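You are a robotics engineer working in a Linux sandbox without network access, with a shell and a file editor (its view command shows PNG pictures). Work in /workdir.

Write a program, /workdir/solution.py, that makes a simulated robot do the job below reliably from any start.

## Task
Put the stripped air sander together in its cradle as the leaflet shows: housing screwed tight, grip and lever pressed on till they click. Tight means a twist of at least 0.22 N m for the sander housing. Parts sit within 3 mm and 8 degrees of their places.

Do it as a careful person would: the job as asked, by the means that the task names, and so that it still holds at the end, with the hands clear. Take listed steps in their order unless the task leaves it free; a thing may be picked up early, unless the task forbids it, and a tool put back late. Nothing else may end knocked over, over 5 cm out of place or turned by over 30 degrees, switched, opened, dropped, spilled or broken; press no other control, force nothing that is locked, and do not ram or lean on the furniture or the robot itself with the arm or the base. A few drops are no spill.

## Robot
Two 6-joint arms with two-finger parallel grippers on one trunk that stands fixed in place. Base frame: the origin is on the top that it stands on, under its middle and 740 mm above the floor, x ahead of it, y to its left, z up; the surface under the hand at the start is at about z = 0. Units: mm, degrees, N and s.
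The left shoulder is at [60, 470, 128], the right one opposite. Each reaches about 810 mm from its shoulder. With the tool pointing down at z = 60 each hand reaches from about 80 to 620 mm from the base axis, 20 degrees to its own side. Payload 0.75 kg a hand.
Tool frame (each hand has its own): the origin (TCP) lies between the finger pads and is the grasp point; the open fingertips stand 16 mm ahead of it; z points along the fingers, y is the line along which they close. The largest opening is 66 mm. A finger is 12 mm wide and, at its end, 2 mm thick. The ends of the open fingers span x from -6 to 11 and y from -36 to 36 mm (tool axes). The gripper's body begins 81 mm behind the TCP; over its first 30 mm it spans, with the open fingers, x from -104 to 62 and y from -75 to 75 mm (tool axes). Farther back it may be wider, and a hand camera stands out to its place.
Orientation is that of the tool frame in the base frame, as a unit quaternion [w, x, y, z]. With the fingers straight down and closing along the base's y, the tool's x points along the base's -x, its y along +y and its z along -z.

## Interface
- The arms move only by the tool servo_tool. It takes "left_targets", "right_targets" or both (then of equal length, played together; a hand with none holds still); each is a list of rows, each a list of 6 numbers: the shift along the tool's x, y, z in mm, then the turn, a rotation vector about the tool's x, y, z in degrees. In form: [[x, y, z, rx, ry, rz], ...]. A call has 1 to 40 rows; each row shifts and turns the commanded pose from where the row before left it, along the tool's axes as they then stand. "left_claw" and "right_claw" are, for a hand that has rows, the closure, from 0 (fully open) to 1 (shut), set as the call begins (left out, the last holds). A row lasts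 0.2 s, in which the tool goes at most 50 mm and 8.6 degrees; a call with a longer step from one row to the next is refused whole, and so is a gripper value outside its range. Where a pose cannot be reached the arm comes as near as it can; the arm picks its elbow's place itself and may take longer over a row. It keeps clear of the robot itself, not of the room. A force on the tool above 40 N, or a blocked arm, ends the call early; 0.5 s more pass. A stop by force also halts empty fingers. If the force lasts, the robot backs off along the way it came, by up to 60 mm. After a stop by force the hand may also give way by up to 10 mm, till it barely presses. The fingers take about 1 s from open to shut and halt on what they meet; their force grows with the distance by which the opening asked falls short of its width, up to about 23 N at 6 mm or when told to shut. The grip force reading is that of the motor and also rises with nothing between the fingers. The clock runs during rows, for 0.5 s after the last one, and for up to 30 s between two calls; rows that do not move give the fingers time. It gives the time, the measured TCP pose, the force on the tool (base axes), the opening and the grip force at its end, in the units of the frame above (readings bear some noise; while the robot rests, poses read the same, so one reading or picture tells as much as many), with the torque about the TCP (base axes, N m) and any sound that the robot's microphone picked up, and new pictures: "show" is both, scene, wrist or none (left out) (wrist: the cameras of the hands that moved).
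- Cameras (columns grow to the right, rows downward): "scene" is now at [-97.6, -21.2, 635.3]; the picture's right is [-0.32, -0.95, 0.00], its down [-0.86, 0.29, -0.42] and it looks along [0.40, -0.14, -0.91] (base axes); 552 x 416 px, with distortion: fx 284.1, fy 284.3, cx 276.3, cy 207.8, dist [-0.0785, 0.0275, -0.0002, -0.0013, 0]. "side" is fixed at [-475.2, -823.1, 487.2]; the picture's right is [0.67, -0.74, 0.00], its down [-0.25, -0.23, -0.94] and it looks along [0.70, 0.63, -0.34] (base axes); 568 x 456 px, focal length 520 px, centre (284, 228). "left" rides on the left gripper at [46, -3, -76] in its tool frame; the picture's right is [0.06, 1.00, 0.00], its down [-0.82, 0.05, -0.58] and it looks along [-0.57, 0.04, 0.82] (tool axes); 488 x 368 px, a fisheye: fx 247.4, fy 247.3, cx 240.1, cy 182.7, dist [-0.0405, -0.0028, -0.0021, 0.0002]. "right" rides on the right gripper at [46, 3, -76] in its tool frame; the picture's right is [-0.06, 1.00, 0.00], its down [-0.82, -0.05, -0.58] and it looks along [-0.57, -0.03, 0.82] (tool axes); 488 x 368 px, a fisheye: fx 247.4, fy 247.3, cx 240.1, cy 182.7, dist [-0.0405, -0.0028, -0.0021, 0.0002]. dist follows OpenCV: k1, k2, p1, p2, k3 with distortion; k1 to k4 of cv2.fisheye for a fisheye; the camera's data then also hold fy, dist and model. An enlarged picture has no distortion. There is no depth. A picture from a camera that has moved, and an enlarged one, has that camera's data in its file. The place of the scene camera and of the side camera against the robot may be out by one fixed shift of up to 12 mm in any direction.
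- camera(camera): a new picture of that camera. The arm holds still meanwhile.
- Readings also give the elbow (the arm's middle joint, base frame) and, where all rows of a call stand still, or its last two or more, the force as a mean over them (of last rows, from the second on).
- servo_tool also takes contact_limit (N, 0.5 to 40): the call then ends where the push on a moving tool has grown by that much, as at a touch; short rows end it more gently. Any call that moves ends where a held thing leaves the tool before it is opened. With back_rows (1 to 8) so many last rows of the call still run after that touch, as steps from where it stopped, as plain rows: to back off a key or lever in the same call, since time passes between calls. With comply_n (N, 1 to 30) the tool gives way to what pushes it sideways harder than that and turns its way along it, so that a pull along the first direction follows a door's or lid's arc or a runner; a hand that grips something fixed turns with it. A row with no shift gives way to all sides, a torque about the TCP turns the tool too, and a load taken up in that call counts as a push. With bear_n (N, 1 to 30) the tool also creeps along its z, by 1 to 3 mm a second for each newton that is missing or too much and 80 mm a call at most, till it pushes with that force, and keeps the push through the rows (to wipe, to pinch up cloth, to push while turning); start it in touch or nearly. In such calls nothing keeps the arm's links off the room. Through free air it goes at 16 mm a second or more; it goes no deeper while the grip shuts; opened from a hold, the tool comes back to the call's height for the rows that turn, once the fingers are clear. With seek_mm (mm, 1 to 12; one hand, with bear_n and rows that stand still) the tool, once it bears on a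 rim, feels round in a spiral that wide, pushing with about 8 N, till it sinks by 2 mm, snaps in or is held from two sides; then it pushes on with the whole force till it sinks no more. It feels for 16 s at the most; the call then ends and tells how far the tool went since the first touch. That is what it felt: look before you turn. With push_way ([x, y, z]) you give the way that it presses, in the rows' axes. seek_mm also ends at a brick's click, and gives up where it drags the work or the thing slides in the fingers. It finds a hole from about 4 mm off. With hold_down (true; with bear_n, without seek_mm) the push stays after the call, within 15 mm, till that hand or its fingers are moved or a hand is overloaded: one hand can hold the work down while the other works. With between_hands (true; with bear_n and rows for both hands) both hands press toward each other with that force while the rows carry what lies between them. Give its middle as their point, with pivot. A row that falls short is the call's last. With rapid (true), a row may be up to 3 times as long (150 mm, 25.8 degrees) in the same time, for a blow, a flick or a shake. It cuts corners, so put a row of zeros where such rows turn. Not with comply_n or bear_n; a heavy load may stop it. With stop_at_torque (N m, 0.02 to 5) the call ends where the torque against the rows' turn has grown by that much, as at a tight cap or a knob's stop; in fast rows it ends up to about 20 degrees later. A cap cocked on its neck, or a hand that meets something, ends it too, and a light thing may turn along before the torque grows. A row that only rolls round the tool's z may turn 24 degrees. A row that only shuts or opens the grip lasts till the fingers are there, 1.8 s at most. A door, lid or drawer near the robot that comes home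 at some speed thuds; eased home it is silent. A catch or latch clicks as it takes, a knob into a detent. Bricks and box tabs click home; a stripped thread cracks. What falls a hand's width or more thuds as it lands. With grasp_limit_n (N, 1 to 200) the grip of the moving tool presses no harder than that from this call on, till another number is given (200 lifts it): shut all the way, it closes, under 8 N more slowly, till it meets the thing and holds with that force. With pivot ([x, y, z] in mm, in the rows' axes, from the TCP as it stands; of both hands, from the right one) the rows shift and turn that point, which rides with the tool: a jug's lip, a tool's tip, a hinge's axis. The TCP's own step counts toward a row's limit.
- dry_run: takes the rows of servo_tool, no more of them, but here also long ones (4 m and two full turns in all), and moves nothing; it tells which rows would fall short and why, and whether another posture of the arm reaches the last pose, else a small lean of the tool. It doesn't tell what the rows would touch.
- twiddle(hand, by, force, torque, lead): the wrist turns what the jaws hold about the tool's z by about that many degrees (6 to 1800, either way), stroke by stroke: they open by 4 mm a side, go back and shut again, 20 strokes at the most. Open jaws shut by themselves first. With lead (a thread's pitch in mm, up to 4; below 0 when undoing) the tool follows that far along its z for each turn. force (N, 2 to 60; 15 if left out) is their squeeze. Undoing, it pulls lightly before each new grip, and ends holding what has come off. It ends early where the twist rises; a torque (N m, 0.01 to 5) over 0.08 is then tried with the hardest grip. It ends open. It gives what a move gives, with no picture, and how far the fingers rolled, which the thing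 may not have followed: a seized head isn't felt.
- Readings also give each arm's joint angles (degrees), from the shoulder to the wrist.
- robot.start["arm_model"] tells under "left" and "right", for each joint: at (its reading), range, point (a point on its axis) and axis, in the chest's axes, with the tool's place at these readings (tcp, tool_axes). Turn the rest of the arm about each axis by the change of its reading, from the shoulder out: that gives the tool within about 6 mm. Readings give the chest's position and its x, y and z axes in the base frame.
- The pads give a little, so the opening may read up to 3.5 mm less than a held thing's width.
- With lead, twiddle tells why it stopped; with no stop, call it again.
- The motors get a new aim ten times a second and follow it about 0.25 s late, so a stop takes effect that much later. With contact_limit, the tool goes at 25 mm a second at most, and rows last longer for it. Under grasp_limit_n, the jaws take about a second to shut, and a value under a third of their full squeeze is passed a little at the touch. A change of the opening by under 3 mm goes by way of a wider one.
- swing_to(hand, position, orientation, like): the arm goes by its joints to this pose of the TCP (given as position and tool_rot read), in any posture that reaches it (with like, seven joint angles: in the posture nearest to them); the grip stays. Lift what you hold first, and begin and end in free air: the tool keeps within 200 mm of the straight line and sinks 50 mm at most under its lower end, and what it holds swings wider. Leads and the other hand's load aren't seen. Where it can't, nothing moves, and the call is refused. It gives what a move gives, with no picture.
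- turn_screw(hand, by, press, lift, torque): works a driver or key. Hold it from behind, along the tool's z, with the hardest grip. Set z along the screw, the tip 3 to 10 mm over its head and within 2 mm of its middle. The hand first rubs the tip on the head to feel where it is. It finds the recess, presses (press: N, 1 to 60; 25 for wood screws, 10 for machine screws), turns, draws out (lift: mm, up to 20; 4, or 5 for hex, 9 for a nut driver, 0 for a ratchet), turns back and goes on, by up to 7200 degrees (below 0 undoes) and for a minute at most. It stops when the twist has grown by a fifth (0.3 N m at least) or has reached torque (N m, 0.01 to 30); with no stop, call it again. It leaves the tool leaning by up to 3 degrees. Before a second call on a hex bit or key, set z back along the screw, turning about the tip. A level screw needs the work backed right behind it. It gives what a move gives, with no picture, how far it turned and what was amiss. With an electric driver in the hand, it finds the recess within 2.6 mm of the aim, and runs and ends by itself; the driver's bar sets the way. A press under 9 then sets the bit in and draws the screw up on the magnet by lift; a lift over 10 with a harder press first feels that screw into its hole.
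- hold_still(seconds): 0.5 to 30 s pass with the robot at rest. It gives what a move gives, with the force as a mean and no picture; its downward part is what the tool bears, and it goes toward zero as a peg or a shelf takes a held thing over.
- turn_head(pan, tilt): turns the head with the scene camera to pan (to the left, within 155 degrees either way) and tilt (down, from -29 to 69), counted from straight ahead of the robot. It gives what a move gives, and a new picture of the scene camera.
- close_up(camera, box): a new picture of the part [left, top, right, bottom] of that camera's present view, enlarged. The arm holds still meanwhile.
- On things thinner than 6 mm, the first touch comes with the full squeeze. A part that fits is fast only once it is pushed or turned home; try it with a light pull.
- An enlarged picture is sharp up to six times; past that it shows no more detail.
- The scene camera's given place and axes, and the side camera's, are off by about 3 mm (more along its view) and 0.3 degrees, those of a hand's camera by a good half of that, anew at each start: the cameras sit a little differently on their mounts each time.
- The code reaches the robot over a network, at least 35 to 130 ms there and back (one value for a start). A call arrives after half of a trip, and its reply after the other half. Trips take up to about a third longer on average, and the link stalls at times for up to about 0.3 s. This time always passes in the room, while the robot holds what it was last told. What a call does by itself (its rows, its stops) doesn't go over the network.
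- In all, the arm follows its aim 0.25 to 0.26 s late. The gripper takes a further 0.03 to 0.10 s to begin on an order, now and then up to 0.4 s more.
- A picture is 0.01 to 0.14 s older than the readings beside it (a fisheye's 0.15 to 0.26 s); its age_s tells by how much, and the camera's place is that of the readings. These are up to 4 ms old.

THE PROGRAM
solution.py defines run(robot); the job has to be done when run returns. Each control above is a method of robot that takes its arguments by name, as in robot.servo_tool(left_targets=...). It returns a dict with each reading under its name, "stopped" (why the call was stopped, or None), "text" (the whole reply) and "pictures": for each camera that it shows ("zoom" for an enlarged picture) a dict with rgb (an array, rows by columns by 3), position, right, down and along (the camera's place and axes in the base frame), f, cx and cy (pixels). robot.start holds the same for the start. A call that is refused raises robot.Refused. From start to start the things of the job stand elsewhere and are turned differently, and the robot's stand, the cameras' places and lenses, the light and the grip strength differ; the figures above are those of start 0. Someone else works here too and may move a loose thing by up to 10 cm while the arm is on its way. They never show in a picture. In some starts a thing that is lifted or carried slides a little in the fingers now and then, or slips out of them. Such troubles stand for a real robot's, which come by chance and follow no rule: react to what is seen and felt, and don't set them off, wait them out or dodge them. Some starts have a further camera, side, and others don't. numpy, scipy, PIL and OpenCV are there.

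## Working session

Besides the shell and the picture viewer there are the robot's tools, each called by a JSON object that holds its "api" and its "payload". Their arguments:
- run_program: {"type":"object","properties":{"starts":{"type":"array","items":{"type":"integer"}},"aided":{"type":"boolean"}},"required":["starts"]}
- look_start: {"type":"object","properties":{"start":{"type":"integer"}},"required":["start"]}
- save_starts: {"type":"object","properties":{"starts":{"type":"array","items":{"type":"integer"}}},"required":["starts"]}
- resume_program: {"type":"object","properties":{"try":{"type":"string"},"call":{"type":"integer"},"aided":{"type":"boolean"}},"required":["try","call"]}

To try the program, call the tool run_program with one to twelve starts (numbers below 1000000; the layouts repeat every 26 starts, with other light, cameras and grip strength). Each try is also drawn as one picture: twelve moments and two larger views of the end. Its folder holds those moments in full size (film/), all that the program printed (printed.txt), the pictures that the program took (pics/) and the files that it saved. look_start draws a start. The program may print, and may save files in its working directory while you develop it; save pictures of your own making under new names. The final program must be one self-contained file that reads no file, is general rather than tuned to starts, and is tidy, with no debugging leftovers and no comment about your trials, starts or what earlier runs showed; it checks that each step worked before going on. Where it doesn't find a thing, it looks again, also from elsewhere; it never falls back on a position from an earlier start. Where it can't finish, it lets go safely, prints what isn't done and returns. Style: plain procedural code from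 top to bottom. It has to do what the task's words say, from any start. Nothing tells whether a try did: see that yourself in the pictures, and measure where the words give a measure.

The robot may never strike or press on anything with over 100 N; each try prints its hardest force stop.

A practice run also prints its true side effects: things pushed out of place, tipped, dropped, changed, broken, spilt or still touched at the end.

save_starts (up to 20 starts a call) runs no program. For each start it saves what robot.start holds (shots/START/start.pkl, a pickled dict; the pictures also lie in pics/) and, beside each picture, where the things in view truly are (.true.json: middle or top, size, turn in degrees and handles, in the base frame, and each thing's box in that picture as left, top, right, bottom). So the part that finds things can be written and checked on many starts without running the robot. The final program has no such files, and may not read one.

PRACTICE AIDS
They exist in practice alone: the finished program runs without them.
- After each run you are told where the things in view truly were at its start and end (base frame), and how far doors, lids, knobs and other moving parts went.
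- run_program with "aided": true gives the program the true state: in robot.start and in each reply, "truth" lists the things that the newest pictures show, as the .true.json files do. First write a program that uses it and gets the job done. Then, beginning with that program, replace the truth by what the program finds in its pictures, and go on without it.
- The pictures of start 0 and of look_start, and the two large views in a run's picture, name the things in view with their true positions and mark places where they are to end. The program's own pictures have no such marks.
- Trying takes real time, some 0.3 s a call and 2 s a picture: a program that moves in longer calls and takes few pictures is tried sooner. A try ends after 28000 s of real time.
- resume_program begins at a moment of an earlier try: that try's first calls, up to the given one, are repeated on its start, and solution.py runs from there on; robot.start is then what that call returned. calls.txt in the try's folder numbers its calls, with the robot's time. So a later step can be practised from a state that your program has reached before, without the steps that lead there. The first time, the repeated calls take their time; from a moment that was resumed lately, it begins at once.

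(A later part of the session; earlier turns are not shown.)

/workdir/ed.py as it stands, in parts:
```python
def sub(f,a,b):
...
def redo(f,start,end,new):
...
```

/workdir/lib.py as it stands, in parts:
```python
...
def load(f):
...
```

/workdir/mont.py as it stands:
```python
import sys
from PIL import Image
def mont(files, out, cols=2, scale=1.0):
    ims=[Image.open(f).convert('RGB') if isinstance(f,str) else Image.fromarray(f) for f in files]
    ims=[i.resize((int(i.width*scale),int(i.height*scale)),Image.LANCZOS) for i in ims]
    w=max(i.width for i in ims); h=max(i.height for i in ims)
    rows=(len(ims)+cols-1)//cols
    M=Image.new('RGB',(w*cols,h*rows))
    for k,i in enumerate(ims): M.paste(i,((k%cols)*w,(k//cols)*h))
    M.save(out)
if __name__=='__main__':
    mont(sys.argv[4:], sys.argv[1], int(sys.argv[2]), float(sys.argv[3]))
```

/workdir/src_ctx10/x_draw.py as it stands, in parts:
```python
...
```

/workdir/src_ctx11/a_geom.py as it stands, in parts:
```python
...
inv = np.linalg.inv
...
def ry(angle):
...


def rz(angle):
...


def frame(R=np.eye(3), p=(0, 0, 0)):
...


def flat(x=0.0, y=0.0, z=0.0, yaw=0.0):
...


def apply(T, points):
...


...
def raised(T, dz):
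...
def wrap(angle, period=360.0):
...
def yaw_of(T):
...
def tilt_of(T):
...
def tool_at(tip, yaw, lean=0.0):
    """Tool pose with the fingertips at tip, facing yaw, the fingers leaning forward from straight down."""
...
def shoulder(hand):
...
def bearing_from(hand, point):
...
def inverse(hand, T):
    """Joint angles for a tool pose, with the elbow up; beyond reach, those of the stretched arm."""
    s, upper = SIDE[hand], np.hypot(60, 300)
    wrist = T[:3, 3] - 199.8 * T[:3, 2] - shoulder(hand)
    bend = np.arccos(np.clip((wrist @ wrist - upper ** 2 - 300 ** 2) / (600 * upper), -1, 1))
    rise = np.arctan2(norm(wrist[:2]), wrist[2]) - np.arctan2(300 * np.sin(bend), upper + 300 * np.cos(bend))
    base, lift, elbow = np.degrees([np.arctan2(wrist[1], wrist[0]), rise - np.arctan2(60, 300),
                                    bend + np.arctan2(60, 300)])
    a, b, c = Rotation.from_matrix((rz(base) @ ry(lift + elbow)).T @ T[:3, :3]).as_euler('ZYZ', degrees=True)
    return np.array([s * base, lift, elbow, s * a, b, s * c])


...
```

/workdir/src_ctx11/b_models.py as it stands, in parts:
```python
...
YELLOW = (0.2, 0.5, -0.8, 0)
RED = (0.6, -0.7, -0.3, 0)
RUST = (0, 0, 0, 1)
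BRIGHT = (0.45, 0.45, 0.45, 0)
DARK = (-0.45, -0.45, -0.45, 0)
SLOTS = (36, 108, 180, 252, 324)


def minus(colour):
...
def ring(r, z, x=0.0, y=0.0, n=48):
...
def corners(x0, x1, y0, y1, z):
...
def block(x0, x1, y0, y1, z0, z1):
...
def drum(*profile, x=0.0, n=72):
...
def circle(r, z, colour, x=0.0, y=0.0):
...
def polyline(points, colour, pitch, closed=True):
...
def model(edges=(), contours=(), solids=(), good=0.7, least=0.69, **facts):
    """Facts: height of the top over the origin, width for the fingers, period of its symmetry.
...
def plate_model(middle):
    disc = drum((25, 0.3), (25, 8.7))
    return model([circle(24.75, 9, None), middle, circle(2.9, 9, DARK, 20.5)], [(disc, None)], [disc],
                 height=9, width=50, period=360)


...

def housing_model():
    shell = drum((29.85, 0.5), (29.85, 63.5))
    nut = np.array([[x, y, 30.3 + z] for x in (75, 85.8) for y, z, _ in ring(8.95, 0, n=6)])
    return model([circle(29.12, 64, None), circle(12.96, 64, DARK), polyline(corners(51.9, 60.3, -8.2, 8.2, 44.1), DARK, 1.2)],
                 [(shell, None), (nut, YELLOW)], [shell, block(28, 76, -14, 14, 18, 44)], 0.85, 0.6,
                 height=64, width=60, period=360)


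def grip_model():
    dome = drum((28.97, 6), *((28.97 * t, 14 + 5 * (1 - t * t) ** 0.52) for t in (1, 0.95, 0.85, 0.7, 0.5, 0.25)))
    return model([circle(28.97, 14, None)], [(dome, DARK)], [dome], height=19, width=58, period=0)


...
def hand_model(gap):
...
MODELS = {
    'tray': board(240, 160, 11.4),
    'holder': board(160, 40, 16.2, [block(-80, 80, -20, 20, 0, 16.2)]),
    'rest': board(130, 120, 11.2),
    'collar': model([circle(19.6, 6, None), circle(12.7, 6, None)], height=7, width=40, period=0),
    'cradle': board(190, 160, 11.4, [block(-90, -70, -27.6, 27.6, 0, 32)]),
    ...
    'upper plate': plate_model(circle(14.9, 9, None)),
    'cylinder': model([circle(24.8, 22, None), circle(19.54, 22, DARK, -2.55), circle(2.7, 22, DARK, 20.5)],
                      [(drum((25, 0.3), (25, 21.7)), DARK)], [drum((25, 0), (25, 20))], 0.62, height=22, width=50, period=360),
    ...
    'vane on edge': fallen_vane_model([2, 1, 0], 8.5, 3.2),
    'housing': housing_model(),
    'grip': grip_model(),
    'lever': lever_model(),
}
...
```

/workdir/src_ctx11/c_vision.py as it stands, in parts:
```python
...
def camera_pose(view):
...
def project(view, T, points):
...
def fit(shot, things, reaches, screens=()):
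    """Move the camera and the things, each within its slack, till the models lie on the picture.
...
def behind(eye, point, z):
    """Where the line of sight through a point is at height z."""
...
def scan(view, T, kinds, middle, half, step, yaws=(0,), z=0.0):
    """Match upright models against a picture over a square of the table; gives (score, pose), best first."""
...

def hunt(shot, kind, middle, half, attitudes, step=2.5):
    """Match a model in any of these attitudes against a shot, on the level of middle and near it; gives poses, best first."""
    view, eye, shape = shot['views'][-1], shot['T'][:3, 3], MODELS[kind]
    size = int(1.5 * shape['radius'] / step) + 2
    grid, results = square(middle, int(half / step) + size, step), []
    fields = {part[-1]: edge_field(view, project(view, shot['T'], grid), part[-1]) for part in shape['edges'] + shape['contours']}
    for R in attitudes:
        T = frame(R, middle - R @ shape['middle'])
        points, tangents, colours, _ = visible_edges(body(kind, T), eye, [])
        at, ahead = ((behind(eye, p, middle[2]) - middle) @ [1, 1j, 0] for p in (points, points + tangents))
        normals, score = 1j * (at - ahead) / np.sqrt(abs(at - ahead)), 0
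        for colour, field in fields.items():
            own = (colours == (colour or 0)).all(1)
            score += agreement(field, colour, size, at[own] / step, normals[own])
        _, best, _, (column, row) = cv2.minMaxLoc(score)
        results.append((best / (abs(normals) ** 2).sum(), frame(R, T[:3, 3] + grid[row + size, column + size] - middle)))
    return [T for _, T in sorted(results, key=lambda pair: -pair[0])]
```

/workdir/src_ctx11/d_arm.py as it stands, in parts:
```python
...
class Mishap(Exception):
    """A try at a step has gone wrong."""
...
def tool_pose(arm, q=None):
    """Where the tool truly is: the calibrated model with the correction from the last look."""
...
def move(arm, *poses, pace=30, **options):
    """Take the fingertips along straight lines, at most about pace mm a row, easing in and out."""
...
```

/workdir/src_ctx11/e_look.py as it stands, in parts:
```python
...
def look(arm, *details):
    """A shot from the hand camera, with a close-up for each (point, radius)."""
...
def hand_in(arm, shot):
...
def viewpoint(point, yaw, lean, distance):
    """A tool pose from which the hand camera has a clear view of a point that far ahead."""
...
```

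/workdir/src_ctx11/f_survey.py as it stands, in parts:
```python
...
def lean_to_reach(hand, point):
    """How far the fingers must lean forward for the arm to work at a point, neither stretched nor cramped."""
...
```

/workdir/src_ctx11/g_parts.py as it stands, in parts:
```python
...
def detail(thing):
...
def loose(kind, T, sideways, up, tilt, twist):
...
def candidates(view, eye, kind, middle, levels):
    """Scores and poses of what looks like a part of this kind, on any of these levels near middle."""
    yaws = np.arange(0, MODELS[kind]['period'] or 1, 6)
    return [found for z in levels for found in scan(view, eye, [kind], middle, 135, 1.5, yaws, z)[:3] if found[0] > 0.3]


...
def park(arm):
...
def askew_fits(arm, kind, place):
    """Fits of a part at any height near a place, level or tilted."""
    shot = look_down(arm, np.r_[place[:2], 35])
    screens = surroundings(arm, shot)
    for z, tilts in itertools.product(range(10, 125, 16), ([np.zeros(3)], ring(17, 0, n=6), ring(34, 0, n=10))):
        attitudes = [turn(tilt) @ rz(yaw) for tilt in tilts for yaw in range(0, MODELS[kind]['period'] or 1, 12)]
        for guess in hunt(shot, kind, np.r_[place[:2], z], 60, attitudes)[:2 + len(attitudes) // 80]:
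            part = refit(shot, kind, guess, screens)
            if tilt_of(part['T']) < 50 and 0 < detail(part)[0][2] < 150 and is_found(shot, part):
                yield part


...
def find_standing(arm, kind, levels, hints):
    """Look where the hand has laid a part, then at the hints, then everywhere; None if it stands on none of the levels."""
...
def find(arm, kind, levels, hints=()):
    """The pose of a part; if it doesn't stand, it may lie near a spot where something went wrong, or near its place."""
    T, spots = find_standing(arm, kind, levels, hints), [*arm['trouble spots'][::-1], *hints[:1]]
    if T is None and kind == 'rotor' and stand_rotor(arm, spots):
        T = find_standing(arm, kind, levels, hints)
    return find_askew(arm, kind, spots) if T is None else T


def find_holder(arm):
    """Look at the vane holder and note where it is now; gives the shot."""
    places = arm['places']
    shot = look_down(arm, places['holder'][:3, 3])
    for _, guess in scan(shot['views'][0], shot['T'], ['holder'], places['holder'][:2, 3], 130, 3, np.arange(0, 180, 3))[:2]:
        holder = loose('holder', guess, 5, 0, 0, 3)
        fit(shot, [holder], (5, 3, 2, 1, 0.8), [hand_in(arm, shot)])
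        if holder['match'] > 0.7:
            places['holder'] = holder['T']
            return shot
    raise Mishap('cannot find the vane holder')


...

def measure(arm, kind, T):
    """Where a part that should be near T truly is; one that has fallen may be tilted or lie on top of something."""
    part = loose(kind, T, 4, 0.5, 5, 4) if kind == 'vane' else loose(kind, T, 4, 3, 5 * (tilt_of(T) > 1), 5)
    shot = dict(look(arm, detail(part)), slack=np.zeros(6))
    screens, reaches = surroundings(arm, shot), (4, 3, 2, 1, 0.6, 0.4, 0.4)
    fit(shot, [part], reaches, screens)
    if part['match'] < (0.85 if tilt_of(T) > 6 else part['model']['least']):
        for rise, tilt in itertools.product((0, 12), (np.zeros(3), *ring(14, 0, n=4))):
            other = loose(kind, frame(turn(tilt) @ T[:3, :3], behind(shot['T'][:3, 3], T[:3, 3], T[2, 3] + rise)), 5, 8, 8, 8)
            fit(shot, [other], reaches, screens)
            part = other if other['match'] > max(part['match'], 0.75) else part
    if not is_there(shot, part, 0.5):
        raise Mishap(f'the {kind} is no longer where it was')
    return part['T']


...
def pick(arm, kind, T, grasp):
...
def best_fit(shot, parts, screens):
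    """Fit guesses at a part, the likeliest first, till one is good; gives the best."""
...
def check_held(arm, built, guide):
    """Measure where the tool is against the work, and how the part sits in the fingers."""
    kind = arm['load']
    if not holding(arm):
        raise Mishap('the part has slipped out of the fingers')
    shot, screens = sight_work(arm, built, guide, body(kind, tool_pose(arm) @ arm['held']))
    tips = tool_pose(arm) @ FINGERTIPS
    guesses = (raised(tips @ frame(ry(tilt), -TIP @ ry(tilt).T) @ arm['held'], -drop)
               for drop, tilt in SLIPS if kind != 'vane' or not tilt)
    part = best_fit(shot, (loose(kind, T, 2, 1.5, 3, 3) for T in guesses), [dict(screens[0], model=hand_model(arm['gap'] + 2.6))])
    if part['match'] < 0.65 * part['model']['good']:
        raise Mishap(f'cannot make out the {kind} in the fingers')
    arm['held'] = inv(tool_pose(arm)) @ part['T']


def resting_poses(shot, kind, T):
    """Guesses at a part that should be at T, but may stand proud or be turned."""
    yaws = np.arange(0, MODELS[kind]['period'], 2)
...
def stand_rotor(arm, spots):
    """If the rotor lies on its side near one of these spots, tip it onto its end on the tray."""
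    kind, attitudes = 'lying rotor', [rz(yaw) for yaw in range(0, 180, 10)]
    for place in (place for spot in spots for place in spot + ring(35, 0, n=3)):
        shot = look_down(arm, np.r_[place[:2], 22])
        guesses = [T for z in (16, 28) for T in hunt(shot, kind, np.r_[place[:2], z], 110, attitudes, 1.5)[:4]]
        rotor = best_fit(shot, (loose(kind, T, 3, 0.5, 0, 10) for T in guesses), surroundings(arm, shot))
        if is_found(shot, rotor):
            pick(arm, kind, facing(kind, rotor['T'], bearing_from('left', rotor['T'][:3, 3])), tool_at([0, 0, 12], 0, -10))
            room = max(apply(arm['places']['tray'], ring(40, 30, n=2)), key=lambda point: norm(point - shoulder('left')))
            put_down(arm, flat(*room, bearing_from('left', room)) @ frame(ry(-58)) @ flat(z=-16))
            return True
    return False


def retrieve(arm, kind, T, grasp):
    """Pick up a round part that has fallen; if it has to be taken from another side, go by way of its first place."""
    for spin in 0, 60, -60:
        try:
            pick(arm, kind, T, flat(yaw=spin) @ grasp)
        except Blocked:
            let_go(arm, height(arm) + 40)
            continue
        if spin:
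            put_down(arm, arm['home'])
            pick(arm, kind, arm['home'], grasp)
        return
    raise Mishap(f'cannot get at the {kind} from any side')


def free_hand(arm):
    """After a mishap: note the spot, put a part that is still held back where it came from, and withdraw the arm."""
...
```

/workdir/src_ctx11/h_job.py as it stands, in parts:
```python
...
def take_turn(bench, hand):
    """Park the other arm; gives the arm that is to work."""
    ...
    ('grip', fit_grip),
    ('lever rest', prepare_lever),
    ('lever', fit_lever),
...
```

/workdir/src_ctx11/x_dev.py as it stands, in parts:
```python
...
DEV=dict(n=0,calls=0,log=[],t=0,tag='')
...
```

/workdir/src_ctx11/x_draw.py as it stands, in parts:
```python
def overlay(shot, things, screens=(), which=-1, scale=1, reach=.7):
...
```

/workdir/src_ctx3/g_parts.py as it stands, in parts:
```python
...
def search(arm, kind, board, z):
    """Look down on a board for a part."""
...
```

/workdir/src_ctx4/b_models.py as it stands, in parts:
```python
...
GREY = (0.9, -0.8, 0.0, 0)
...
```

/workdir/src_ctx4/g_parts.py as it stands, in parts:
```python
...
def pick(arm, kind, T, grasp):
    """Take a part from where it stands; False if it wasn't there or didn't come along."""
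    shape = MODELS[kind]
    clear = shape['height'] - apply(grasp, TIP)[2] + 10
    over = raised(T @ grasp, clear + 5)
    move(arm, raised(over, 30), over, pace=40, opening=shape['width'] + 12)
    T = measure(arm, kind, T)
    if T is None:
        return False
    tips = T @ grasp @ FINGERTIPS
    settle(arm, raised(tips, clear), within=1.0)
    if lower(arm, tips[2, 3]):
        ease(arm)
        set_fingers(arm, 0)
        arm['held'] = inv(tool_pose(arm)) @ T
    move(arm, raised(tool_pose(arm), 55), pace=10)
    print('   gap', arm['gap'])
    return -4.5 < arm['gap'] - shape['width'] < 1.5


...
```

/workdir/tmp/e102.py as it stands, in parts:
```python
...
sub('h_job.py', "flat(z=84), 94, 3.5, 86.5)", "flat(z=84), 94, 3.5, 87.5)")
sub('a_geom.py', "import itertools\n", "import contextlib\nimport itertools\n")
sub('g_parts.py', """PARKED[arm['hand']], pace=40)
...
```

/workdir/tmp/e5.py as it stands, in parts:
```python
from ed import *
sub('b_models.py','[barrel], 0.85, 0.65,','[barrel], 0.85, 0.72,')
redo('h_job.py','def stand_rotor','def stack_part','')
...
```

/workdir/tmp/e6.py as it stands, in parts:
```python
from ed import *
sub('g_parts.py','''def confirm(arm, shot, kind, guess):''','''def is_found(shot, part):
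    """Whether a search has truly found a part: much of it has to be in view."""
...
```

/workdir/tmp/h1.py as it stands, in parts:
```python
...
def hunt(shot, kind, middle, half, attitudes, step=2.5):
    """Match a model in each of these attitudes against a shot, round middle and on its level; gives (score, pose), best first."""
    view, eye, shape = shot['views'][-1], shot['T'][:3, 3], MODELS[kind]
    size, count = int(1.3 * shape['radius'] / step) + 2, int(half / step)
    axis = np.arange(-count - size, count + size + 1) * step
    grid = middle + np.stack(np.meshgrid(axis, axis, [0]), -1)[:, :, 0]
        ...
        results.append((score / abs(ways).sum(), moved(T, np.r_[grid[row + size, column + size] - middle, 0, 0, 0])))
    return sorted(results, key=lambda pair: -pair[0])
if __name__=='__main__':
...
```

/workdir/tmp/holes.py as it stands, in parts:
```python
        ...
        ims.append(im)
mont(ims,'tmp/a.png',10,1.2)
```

```bash
cd /workdir && cat > tmp/lay.py <<'E'
from lib import *
ims=[]
for n in range(26):
    th={}
    for f in glob.glob(f'shots/{n}/pics/*.true.json'):
        d=json.load(open(f)); d=d if isinstance(d,list) else d.get('things',d)
        for t in d: th[t['name']]=t
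    im=np.full((300,260,3),255,np.uint8); px=lambda p:(np.c_[100-np.array(p)[:,1]/4.2,190-np.array(p)[:,0]/4.2]).astype(np.int32)
    for name,c in (('leaflet',(255,0,0)),('sander foot',(0,0,0)),('lever rest',(0,150,0)),('vane holder',(200,120,0)),('motor parts board',(150,150,0)),('sander housing',(0,0,255))):
        if name in th:
            t=th[name]; a,b=np.array(t['size'][:2])/2
            if name=='sander foot': a,b=95,80
            cv2.polylines(im,[px(apply(flat(*t['centre'],t['yaw']),corners(-a,a,-b,b,0)))],True,c)
    s=np.array([385,-122,0.]); cv2.polylines(im,[px(s+ring(30,0)),px(s+ring(86,0)),px(shoulder('right')+ring(20,0))],True,(200,0,200)); cv2.line(im,*map(tuple,px([s,shoulder('right')]).tolist()),(200,0,200))
    cv2.putText(im,str(n),(3,14),0,.5,(0,0,0)); ims.append(im[20:230])
    print(n,*[(th[k]['centre'][:2],th[k]['yaw']) for k in ('leaflet','sander foot','sander housing') if k in th])
mont(ims,'tmp/a.png',7,1)
for r,z,lean in ((400,45,48),(450,45,48),(474,60,65)):
    print(inverse('right',tool_at(shoulder('right')*[1,1,0]+[r*.8,r*.6,z],36.87+.5,lean)))
E
PYTHONPATH=$PYTHONPATH:. python3 tmp/lay.py
```

```text
0 ([550.0, -410.0], -100.0) ([220.0, -87.0], -90.0) ([336.0, -309.0], -68.0)
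1 ([593.0, -390.0], -104.0) ([358.0, -322.0], -59.0)
2 ([583.0, -495.0], -83.0) ([397.0, -249.0], -112.0)
3 ([270.0, -37.0], -90.0) ([329.0, -290.0], -94.0)
4 ([513.0, -427.0], -98.0) ([313.0, -280.0], -84.0)
5 ([528.0, -495.0], -89.0) ([361.0, -199.0], -75.0)
6 ([270.0, -38.0], -90.0) ([324.0, -268.0], -90.0)
7 ([270.0, -38.0], -90.0) ([345.0, -280.0], -73.0)
8 ([546.0, -435.0], -88.0) ([357.0, -234.0], -92.0)
9 ([270.0, -38.0], -90.0) ([288.0, -230.0], -80.0)
10 ([270.0, -38.0], -90.0) ([375.0, -270.0], -81.0)
11 ([360.0, -258.0], -101.0)
12 ([270.0, -38.0], -90.0) ([325.0, -218.0], -62.0)
13 ([587.0, -410.0], -70.0) ([321.0, -292.0], -75.0)
14 ([576.0, -432.0], -84.0) ([270.0, -38.0], -90.0) ([366.0, -247.0], -47.0)
15 ([270.0, -38.0], -90.0) ([388.0, -230.0], -80.0)
16 ([499.0, -407.0], -93.0) ([289.0, -261.0], -92.0)
17 ([548.0, -427.0], -88.0) ([322.0, -289.0], -95.0)
18 ([270.0, -38.0], -90.0) ([286.0, -203.0], -99.0)
19 ([602.0, -420.0], -90.0) ([270.0, -87.0], -90.0) ([342.0, -317.0], -65.0)
20 ([270.0, -38.0], -90.0) ([350.0, -264.0], -91.0)
21 ([270.0, -37.0], -90.0) ([327.0, -225.0], -114.0)
22 ([615.0, -480.0], -92.0) ([270.0, -88.0], -90.0) ([307.0, -292.0], -71.0)
23 ([270.0, -38.0], -90.0) ([318.0, -202.0], -108.0)
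24 ([270.0, -38.0], -90.0) ([378.0, -270.0], -78.0)
25 ([270.0, -38.0], -90.0) ([307.0, -213.0], -95.0)
[  36.55   -0.31  142.4   176.51   10.11 -177.11]
[  36.6     7.04  132.07  175.39    7.13 -175.94]
[  36.53   12.15  135.86  178.6    33.01 -179.18]
```

View /workdir/tmp/a.png

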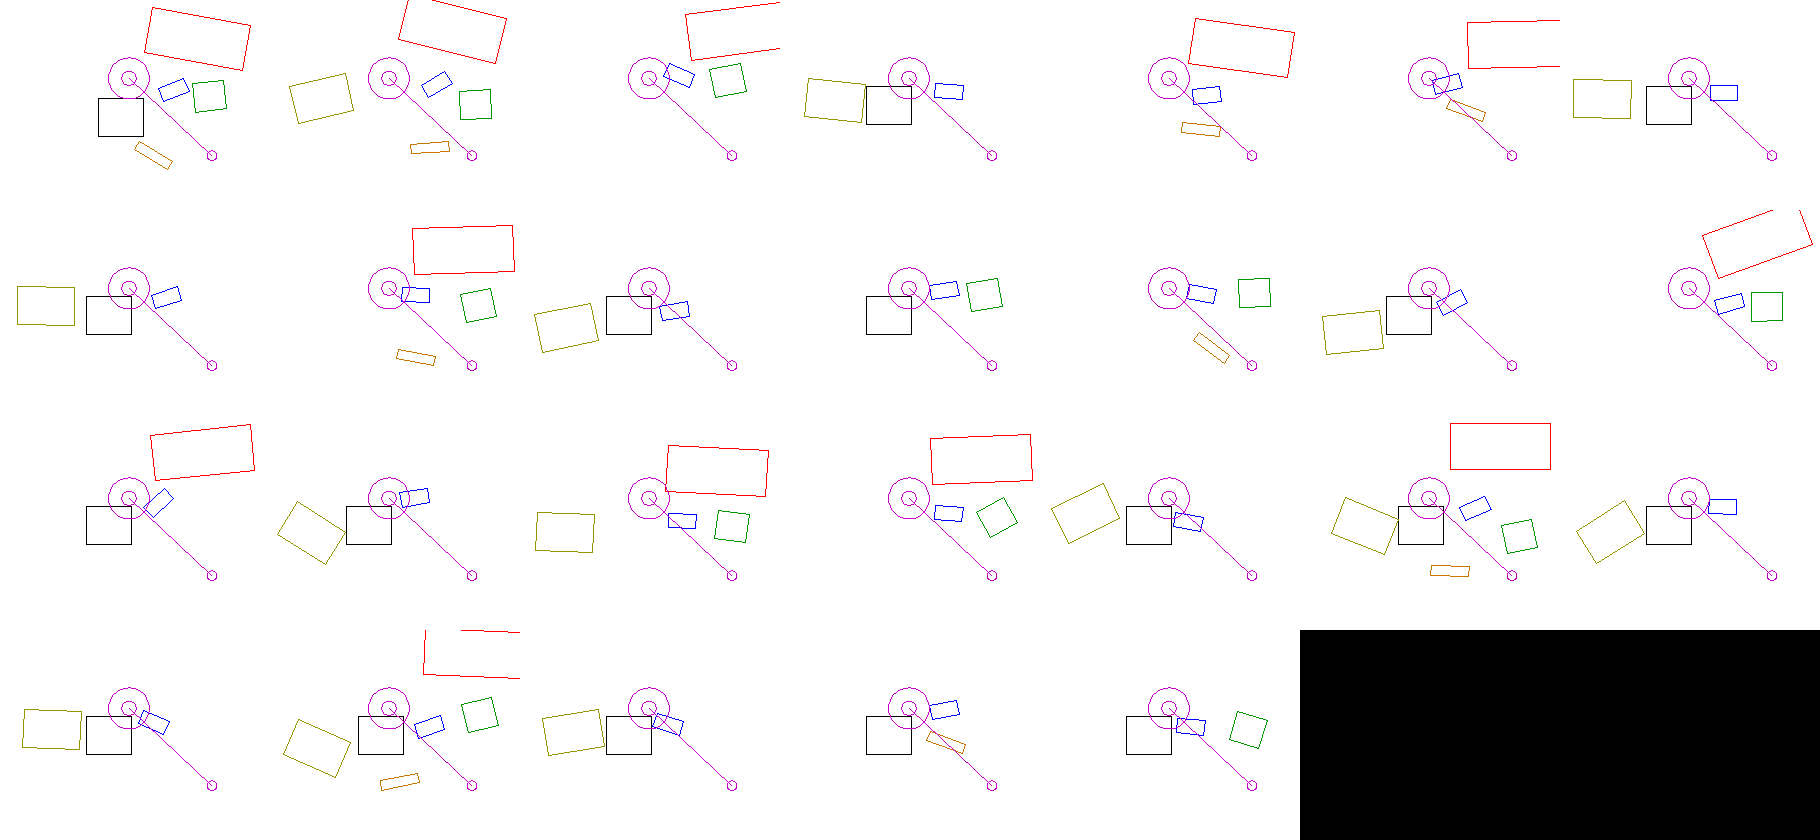

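```bash
cd /workdir && diff -r src src_ctx11 -q; cat > tmp/e1.py <<'E'
from ed import *
# wrist branch
sub('a_geom.py','''    return np.array([s * base, lift, elbow, s * a, b, s * c])''','''    if abs(a) > 90:
        a, b, c = wrap(a + 180), -b, wrap(c + 180)
    return np.array([s * base, lift, elbow, s * a, b, s * c])''')
sub('a_geom.py','with the elbow up; beyond reach','with the elbow up and the forearm little rolled; beyond reach')
# pin holes
sub('b_models.py','middle, circle(2.9, 9, DARK, 20.5)]','middle, circle(2.3, 8.4, DARK, 20.6)]')
sub('b_models.py','circle(2.7, 22, DARK, 20.5)]','circle(2.3, 21.4, DARK, 20.6)]')
redo('b_models.py','def housing_model():','def grip_model','''def housing_shapes():
    """The shell, the neck and its brass nut."""
    nut = np.array([[x, y, 30.3 + z] for x in (75, 85.8) for y, z, _ in ring(8.95, 0, n=6)])
    return drum((29.85, 0.5), (29.85, 63.5)), block(28, 76, -14, 14, 18, 44), nut


def housing_model():
    shell, neck, nut = housing_shapes()
    return model([circle(29.12, 64, None), circle(12.96, 64, DARK), polyline(corners(51.9, 60.3, -8.2, 8.2, 44.1), DARK, 1.2)],
                 [(shell, None), (nut, YELLOW)], [shell, neck], 0.85, 0.6, height=64, width=60, period=360)


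def lying_housing_model():
    """From above, the outline doesn't tell which end is the open one."""
    shell, neck, nut = (apply(ON_SIDE, shape) for shape in housing_shapes())
    return model([], [(shell, None), (neck, None), (nut, YELLOW)], [shell, neck], 0.75, 0.6, height=60, width=60, period=360)


''')
sub('b_models.py','''SLOTS = (36, 108, 180, 252, 324)
''','''SLOTS = (36, 108, 180, 252, 324)
ON_SIDE = frame(ry(90) @ rz(78), (-32, 0, 30))      # a housing that lies along x and rests on its neck
''')
sub('b_models.py',"""    'housing': housing_model(),
""","""    'housing': housing_model(),
    'lying housing': lying_housing_model(),
""")
# hunt gives scores like scan
sub('c_vision.py','''def hunt(shot, kind, middle, half, attitudes, step=2.5):
    """Match a model in any of these attitudes against a shot, on the level of middle and near it; gives poses, best first."""
    view, eye, shape = shot['views'][-1], shot['T'][:3, 3], MODELS[kind]''','''def hunt(view, camera, kind, middle, half, attitudes, step=2.5):
    """Like scan, for a model in any of these attitudes, with its middle on the level of middle."""
    eye, shape = camera[:3, 3], MODELS[kind]''')
sub('c_vision.py',"project(view, shot['T'], grid), part[-1])","project(view, camera, grid), part[-1])")
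sub('c_vision.py',"    return [T for _, T in sorted(results, key=lambda pair: -pair[0])]","    return sorted(results, key=lambda pair: -pair[0])")
sub('g_parts.py',"for guess in hunt(shot, kind, np.r_[place[:2], z], 60,","for _, guess in hunt(shot['views'][-1], shot['T'], kind, np.r_[place[:2], z], 60,")
sub('g_parts.py',"[T for z in (16, 28) for T in hunt(shot, kind, np.r_[place[:2], z], 110, attitudes, 1.5)[:4]]","[T for z in (16, 28)\n                   for _, T in hunt(shot['views'][-1], shot['T'], kind, np.r_[place[:2], z], 110, attitudes, 1.5)[:4]]")
E
PYTHONPATH=$PYTHONPATH:. python3 tmp/e1.py; cat > tmp/lh.py <<'E'
from lib import *
def view(p):
    d=json.load(open(p+'.json')); d={k:(np.array(v) if isinstance(v,list) and k!='dist' else v) for k,v in d.items()}; d['rgb']=np.array(Image.open(p+'.png').convert('RGB')); return d
P='runs/050_start190/pics/'; kind='lying housing'; att=[rz(y) for y in range(0,360,10)]; mz=MODELS[kind]['middle'][2]; print(MODELS[kind]['middle'],MODELS[kind]['radius'])
eye=camera_pose(view(P+'528_scene'))
for k,(x,y) in enumerate(itertools.product((110, 350), (-500, -260, -20, 220))):
    t0=time.time(); r=hunt(view(P+f'{529+k}_zoom'),eye,kind,np.array([x,y,mz]),135,att); print((x,y),[(round(s,2),T[:2,3].round(),round(yaw_of(T))) for s,T in r[:3]],round(time.time()-t0,2))
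ims=[]
for n in (541,544,547,550,554,557):
    vs=[view(P+f'{n}_right'),view(P+f'{n+1}_zoom')]; T=camera_pose(vs[0]); shot={'views':vs,'T':T,'slack':np.zeros(6)}
    v=vs[1]; ray=T[:3,:3]@[0,0,1]; c=np.array(v['position'])+np.array(v['along'])+np.array(v['right'])*(v['rgb'].shape[1]/2-v['cx'])/v['f']+np.array(v['down'])*(v['rgb'].shape[0]/2-v['cy'])/v['f']
    mid=behind(T[:3,3],c,mz); r=hunt(v,T,kind,mid,135,att); print(n,mid.round(),[(round(s,2),G[:2,3].round(),round(yaw_of(G))) for s,G in r[:3]])
    part=loose(kind,r[0][1],5,6,3,8); fit(shot,[part],(5,4,3,2,1.5,1,.7)); print('   ',round(part['match'],2),part['seen'],part['matches'][:3],part['T'][:3,3],yaw_of(part['T']),tilt_of(part['T']))
    ims.append(overlay(shot,[part],[],-1,1))
mont(ims,'tmp/a.png',3,1)
E
PYTHONPATH=$PYTHONPATH:. python3 tmp/lh.py
```

```text
[-0.   27.98 30.  ] 65.84221898651566
(110, -500) [(np.float64(0.32), array([  62., -494.]), -140), (np.float64(0.28), array([  61., -495.]), -130), (np.float64(0.28), array([  55., -490.]), 170)] 0.43
(110, -260) [(np.float64(0.4), array([ 233., -107.]), -170), (np.float64(0.36), array([ 238., -107.]), 180), (np.float64(0.35), array([ 235., -107.]), 170)] 0.41
(110, -20) [(np.float64(0.41), array([160., -35.]), 180), (np.float64(0.37), array([238., -90.]), 0), (np.float64(0.36), array([ 233., -105.]), -170)] 0.36
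(110, 220) [(np.float64(0.33), array([ 70., 250.]), -170), (np.float64(0.32), array([120.,  82.]), 10), (np.float64(0.31), array([ 71., 251.]), -60)] 0.27
(350, -500) [(np.float64(0.43), array([ 450., -578.]), -100), (np.float64(0.42), array([ 487., -354.]), 160), (np.float64(0.4), array([ 456., -573.]), -110)] 0.35
(350, -260) [(np.float64(0.37), array([ 445., -260.]), -90), (np.float64(0.34), array([ 220., -114.]), -160), (np.float64(0.34), array([ 225., -161.]), -20)] 0.39
(350, -20) [(np.float64(0.49), array([380., -86.]), 160), (np.float64(0.43), array([ 214., -113.]), -150), (np.float64(0.42), array([ 217., -119.]), -140)] 0.31
(350, 220) [(np.float64(0.22), array([192., 110.]), -80), (np.float64(0.22), array([218., 102.]), 0), (np.float64(0.21), array([220., 100.]), 10)] 0.4
541 [ 204. -113.   30.] [(np.float64(0.39), array([219., -83.]), -10), (np.float64(0.38), array([ 175., -104.]), -60), (np.float64(0.38), array([229., -83.]), 0)]
    0.39 283 [0.41 0.29 0.56] [218.42 -83.07   1.58] -9.891880389242901 2.315018634368661
544 [ 281. -438.   30.] [(np.float64(0.38), array([ 274., -460.]), -170), (np.float64(0.35), array([ 323., -446.]), 110), (np.float64(0.34), array([ 319., -428.]), 100)]
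    0.26 317 [0.29 0.36 0.  ] [ 274.09 -459.57   -1.26] -169.9699480567162 2.575736190308284
547 [146. 217.  30.] [(np.float64(0.37), array([100., 195.]), -70), (np.float64(0.32), array([162., 239.]), -160), (np.float64(0.31), array([162., 234.]), -150)]
    0.28 335 [0.4  0.18 0.11] [ 97.06 200.25  -1.  ] -74.3841223067608 2.598881534479283
550 [ 302. -263.   30.] [(np.float64(0.34), array([ 252., -151.]), 90), (np.float64(0.31), array([ 245., -164.]), -10), (np.float64(0.3), array([ 251., -164.]), 110)]
    0.35 323 [0.38 0.35 0.23] [ 253.32 -146.32    0.41] 91.54705916561706 1.2988133999030231
554 [ 246. -129.   30.] [(np.float64(0.48), array([196., -75.]), -20), (np.float64(0.44), array([ 225., -113.]), 30), (np.float64(0.42), array([ 229., -111.]), 40)]
    0.42 295 [0.41 0.37 0.59] [197.58 -76.28   2.29] -17.394075909893726 1.8903178082799168
557 [ 247. -188.   30.] [(np.float64(0.51), array([383., -88.]), 150), (np.float64(0.4), array([376., -84.]), 160), (np.float64(0.38), array([ 213., -126.]), 50)]
    0.34 361 [0.27 0.25 0.62] [386.4  -85.97  -1.17] 148.4290958515747 3.2573763520656653
```

View /workdir/tmp/a.png

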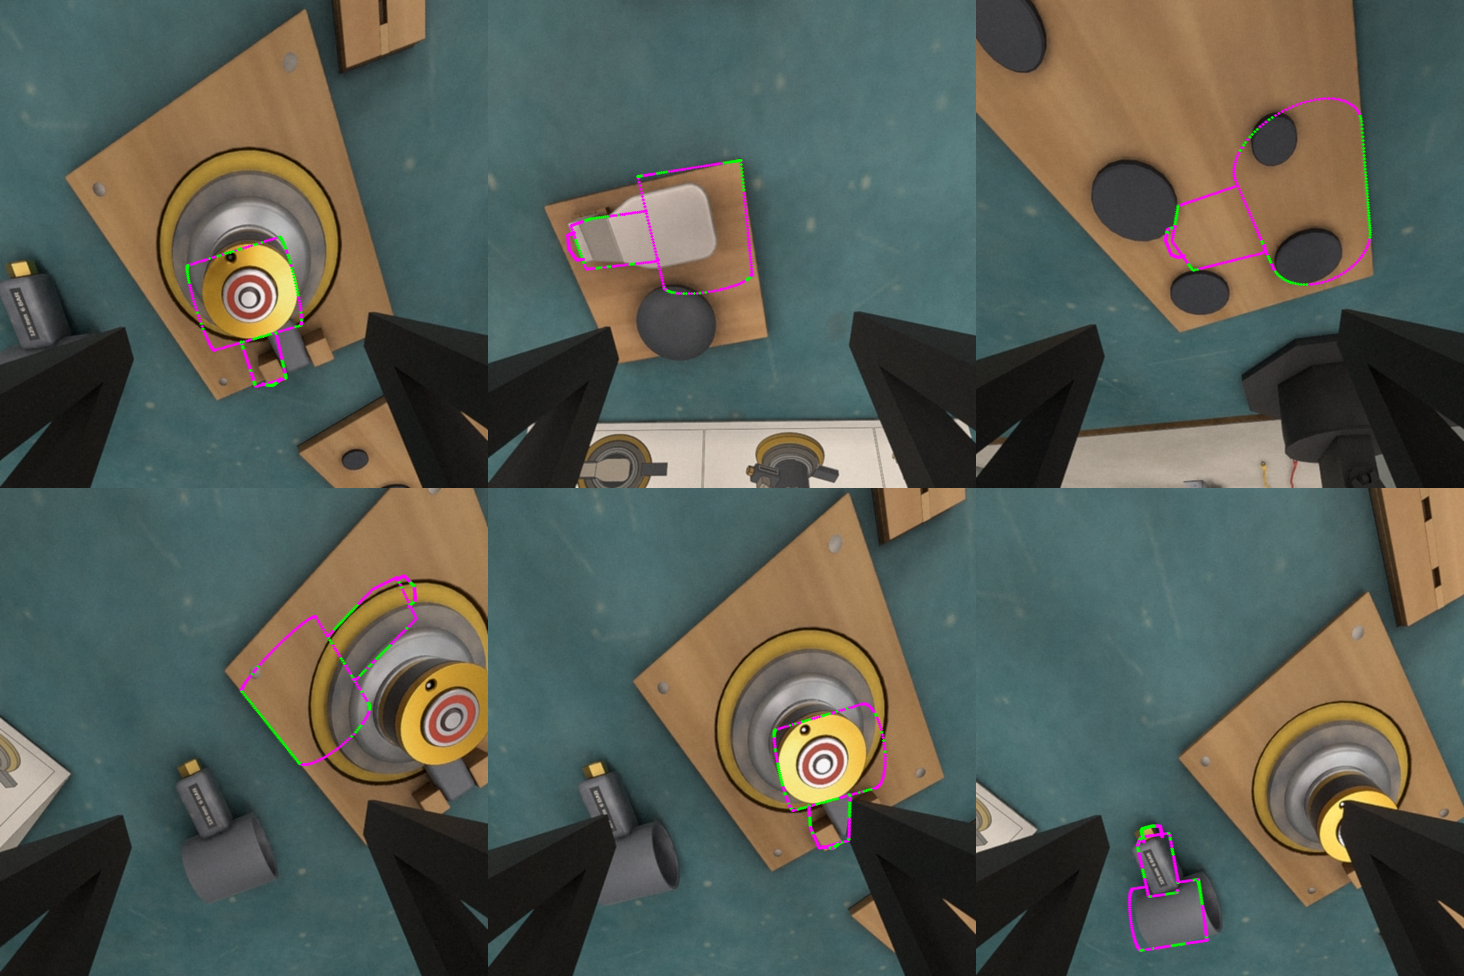

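```bash
cd /workdir && cat > tmp/e2.py <<'E'
from ed import *
sub('b_models.py',"""    'lying housing': lying_housing_model(),
""","""    'lying housing': lying_housing_model(),
    'closed end': model([circle(29.12, 0, None), circle(12.96, 0, DARK)], period=0),
""")
sub('b_models.py',"[(shell, None), (neck, None), (nut, YELLOW)], [shell, neck], 0.75","[(shell, GREY), (neck, GREY), (nut, YELLOW)], [shell, neck], 0.75")
sub('b_models.py',"RUST = (0","GREY = (1.2, -0.8, -0.2, 0)              # against the table's blue-green mat\nRUST = (0")
sub('g_parts.py','''    yaws = np.arange(0, MODELS[kind]['period'] or 1, 6)
    return [found for z in levels for found in scan(view, eye, [kind], middle, 135, 1.5, yaws, z)[:3] if found[0] > 0.3]
''','''    shape = MODELS[kind]
    yaws = np.arange(0, shape['period'] or 1, 6)
    searches = (scan(view, eye, [kind], middle, 135, 1.5, yaws, z) if shape['edges'] else
                hunt(view, eye, kind, np.r_[middle[:2], z + shape['middle'][2]], 135, map(rz, yaws)) for z in levels)
    return [found for search in searches for found in search[:3] if found[0] > 0.3]
''')
sub('g_parts.py',"""    if T is None and kind == 'rotor' and stand_rotor(arm, spots):
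""","""    if T is None and (kind == 'rotor' and stand_rotor(arm, spots) or kind == 'housing' and stand_housing(arm)):
""")
sub('g_parts.py','''def retrieve(''','''def shows_closed_end(arm, T):
    """Whether a housing that lies along the x axis of T has its closed end toward -x."""
    end, eye = loose('closed end', T @ frame(ry(-90), (-32, 0, 30)), 2, 2, 3, 0), apply(T, [-102, 0, 30])
    move(arm, viewpoint(eye, yaw_of(T), 0, 110))
    shot = dict(look(arm, detail(end)), slack=np.zeros(6))
    fit(shot, [end], (3, 2, 1.5, 1), [hand_in(arm, shot)])
    return end['matches'][1] > 0.5


def stand_housing(arm):
    """If the housing lies on its side, take it near its closed end and tip it onto its open end at its first place."""
    kind = 'lying housing'
    if (T := find_standing(arm, kind, (0, 12), ())) is None:
        return False
    ahead = bearing_from('right', T[:3, 3])
    way = flat(yaw=180 * (abs(wrap(yaw_of(T) - ahead)) > 90))
    way = way @ flat(yaw=180 * shows_closed_end(arm, T @ way))
    lean = lean_to_reach('right', apply(T @ way, [75, 0, 0])) * np.cos(np.radians(yaw_of(T @ way) - ahead)) - 15
    pick(arm, kind, T, way @ tool_at([21, 0, 25], 0, lean))
    room = apply(arm['home'], [28, 0, 0])
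    stand = flat(*room[:2], 38, bearing_from('right', room))
    move(arm, raised(tool_pose(arm), 45), raised(stand, 60) @ way @ inv(arm['held']))
    put_down(arm, stand @ frame(ry(max(lean - 65, -82))) @ flat(z=-30) @ way)
    return True


def retrieve(''')
# pin hole
sub('g_parts.py','''def measure(arm, kind, T):''','''def on_pin_hole(shot, part, screens):
    """The turn of a plate or the cylinder shows only in its small pin hole, which a fit can miss: try other turns."""
    best = part
    for yaw in (4, -4, 8, -8, 12, -12):
        if part['kind'] in PINNED and best['matches'][2] < 0.8:
            other = dict(part, T=part['T'] @ flat(yaw=yaw))
            fit(shot, [other], (1.5, 1, 0.6, 0.4, 0.4), screens)
            best = other if other['matches'][2] > max(best['matches'][2], 0.5) else best
    return best


def measure(arm, kind, T):''')
sub('g_parts.py','''        raise Mishap(f'the {kind} is no longer where it was')
    return part['T']''','''        raise Mishap(f'the {kind} is no longer where it was')
    return on_pin_hole(shot, part, screens)['T']''')
sub('g_parts.py','''    part = best_fit(shot, (loose(kind, T, 2, 1.5, 3, 3) for T in guesses), [dict(screens[0], model=hand_model(arm['gap'] + 2.6))])
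''','''    screens = [dict(screens[0], model=hand_model(arm['gap'] + 2.6))]
    part = on_pin_hole(shot, best_fit(shot, (loose(kind, T, 2, 1.5, 3, 3) for T in guesses), screens), screens)
''')
sub('g_parts.py','''    arm['held'] = inv(tool_pose(arm)) @ part['T']

''','''    arm['held'] = inv(tool_pose(arm)) @ part['T']
    if kind in PINNED and tilt_of(part['T']) > 12:
        raise Mishap(f'the {kind} has swung in the fingers')

''')
sub('b_models.py',"ON_SIDE = ","PINNED = ('lower plate', 'cylinder', 'upper plate')\nON_SIDE = ")
E
PYTHONPATH=$PYTHONPATH:. python3 tmp/e2.py; PYTHONPATH=$PYTHONPATH:. python3 tmp/lh.py | cut -c1-200; python3 mont.py tmp/b.png 7 0.42 shots/{0,1,2,3,4,5,6,7,8,9,10,11,12,13,14,15,16,17,18,19,20,21,22,23,24,25,45,71}/pics/000_scene.png
cat > src/t_hou.py <<'E'
import random
def tru(arm,name):
    arm['robot'].camera(camera='scene'); v=[t for t in DEV['truth'] if t['name']==name]
    return v[0] if v else None
def record(arm,name,tag):
    park(arm); t=tru(arm,name); DEV['sum'].append(f"{tag} {t and ([int(c) for c in t['centre']],int(t['yaw']),t['tilt'])}"); print(DEV['sum'][-1])
def lay_housing(bench,name):
    arm=take_turn(bench,'right'); R=DEV.setdefault('R',random.Random(int(arm['places']['holder'][0,3]*100)))
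    T=find(arm,'housing',(0,)); b=bearing_from('right',T[:3,3]); DEV.setdefault('home',T)
    g=min((90,-90),key=lambda a:abs(wrap(yaw_of(T)+a-b))); g=g if R.random()<.6 or abs(wrap(yaw_of(T)-g-b))>150 else -g
    pick(arm,'housing',T,flat(yaw=g)@tool_at([0,0,52],0,15))
    c=arm['places']['cradle']; spot=apply(c,[R.uniform(-30,30),165,0]) if R.random()<.5 and c[0,3]<240 else apply(DEV['home'],[20,0,0])
    goal=flat(*spot[:2],44,bearing_from('right',spot)+R.uniform(-150,150))@frame(ry(50))@flat(z=-32)@flat(yaw=-g)
    move(arm,raised(tool_pose(arm),60),raised(goal,100)@inv(arm['held'])); put_down(arm,goal); arm['laid'].clear(); record(arm,'sander housing','laid')
def fetch_housing(bench,name):
    arm=take_turn(bench,'right'); arm['home']=DEV['home']
    try: print('stood',stand_housing(arm))
    except Mishap as e: DEV['sum'].append(str(e)); free_hand(arm)
    record(arm,'sander housing','end')
_put=put_down
def put_down(arm,T): _put(arm,T); print('   put_down q',arm['q'])
STEPS=[STEPS[0],('lay',lay_housing),('fetch',fetch_housing),('lay2',lay_housing),('fetch2',fetch_housing)]
def try_step(bench,name,step,*details,inner=try_step):
    def limited(*a):
        if sum(' c' in s and ':' in s for s in DEV['sum'])>=2 or (name=='lay2' and not DEV['sum'][-1].endswith(', 0)')): raise RuntimeError('enough')
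        return step(*a)
    return inner(bench,name,limited,*details)
E
python3 build.py src/t_hou.py
```

```text
[-0.   27.98 30.  ] 65.84221898651566
(110, -500) [(np.float64(0.26), array([  66., -564.]), -60), (np.float64(0.26), array([  71., -395.]), -110), (np.float64(0.26), array([  78., -394.]), -120)] 0.5
(110, -260) [(np.float64(0.44), array([ 101., -233.]), 150), (np.float64(0.44), array([  97., -231.]), 160), (np.float64(0.4), array([  62., -224.]), -40)] 0.37
(110, -20) [(np.float64(0.47), array([152., -32.]), 170), (np.float64(0.44), array([160., -29.]), 160), (np.float64(0.42), array([ 165., -166.]), 20)] 0.36
(110, 220) [(np.float64(0.45), array([ 91., 208.]), 30), (np.float64(0.42), array([157., 100.]), -90), (np.float64(0.41), array([131., 209.]), -60)] 0.29
(350, -500) [(np.float64(0.39), array([ 260., -447.]), -80), (np.float64(0.39), array([ 262., -435.]), -90), (np.float64(0.37), array([ 256., -457.]), -70)] 0.36
(350, -260) [(np.float64(0.36), array([ 258., -110.]), -170), (np.float64(0.36), array([ 265., -110.]), 180), (np.float64(0.35), array([ 236., -118.]), -150)] 0.37
(350, -20) [(np.float64(0.57), array([377., -89.]), 160), (np.float64(0.45), array([370., -85.]), 170), (np.float64(0.4), array([ 242., -158.]), 0)] 0.36
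(350, 220) [(np.float64(0.3), array([192., 110.]), -80), (np.float64(0.28), array([192., 110.]), -90), (np.float64(0.27), array([254., 112.]), 110)] 0.37
541 [ 204. -113.   30.] [(np.float64(0.43), array([170., -44.]), -150), (np.float64(0.42), array([240., -49.]), 140), (np.float64(0.42), array([263., -57.]), 130)]
    0.21 354 [0.13 0.28 0.26] [169.84 -45.08  -2.5 ] -146.66255247596652 0.9247419932785622
544 [ 281. -438.   30.] [(np.float64(0.49), array([ 289., -525.]), -80), (np.float64(0.46), array([ 270., -448.]), -70), (np.float64(0.43), array([ 313., -418.]), 110)]
    0.22 320 [0.21 0.15 0.38] [ 289.22 -527.61    2.72] -76.32593615110846 0.5899984272972114
547 [146. 217.  30.] [(np.float64(0.41), array([100., 206.]), 30), (np.float64(0.41), array([107., 211.]), 40), (np.float64(0.39), array([132., 218.]), -70)]
    0.11 244 [0.08 0.12 1.  ] [103.28 207.     0.17] 33.79547172810314 1.701846275201839
550 [ 302. -263.   30.] [(np.float64(0.37), array([ 254., -176.]), 100), (np.float64(0.36), array([ 207., -188.]), -80), (np.float64(0.36), array([ 206., -181.]), -90)]
    0.27 323 [0.22 0.48 0.  ] [ 254.37 -179.39    7.47] 91.9633811857202 2.2160420037035906
554 [ 246. -129.   30.] [(np.float64(0.49), array([249., -47.]), 100), (np.float64(0.48), array([151., -49.]), -100), (np.float64(0.48), array([148., -52.]), -90)]
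    0.21 327 [0.16 0.22 0.34] [249.53 -45.21  -1.77] 99.7422869733227 2.583832938821709
557 [ 247. -188.   30.] [(np.float64(0.5), array([380., -93.]), 150), (np.float64(0.47), array([371., -86.]), 160), (np.float64(0.46), array([ 161., -171.]), 20)]
    0.16 360 [0.15 0.19 0.11] [380.24 -92.75   3.1 ] 148.6191683570317 0.6051953503509262
1795 lines
```

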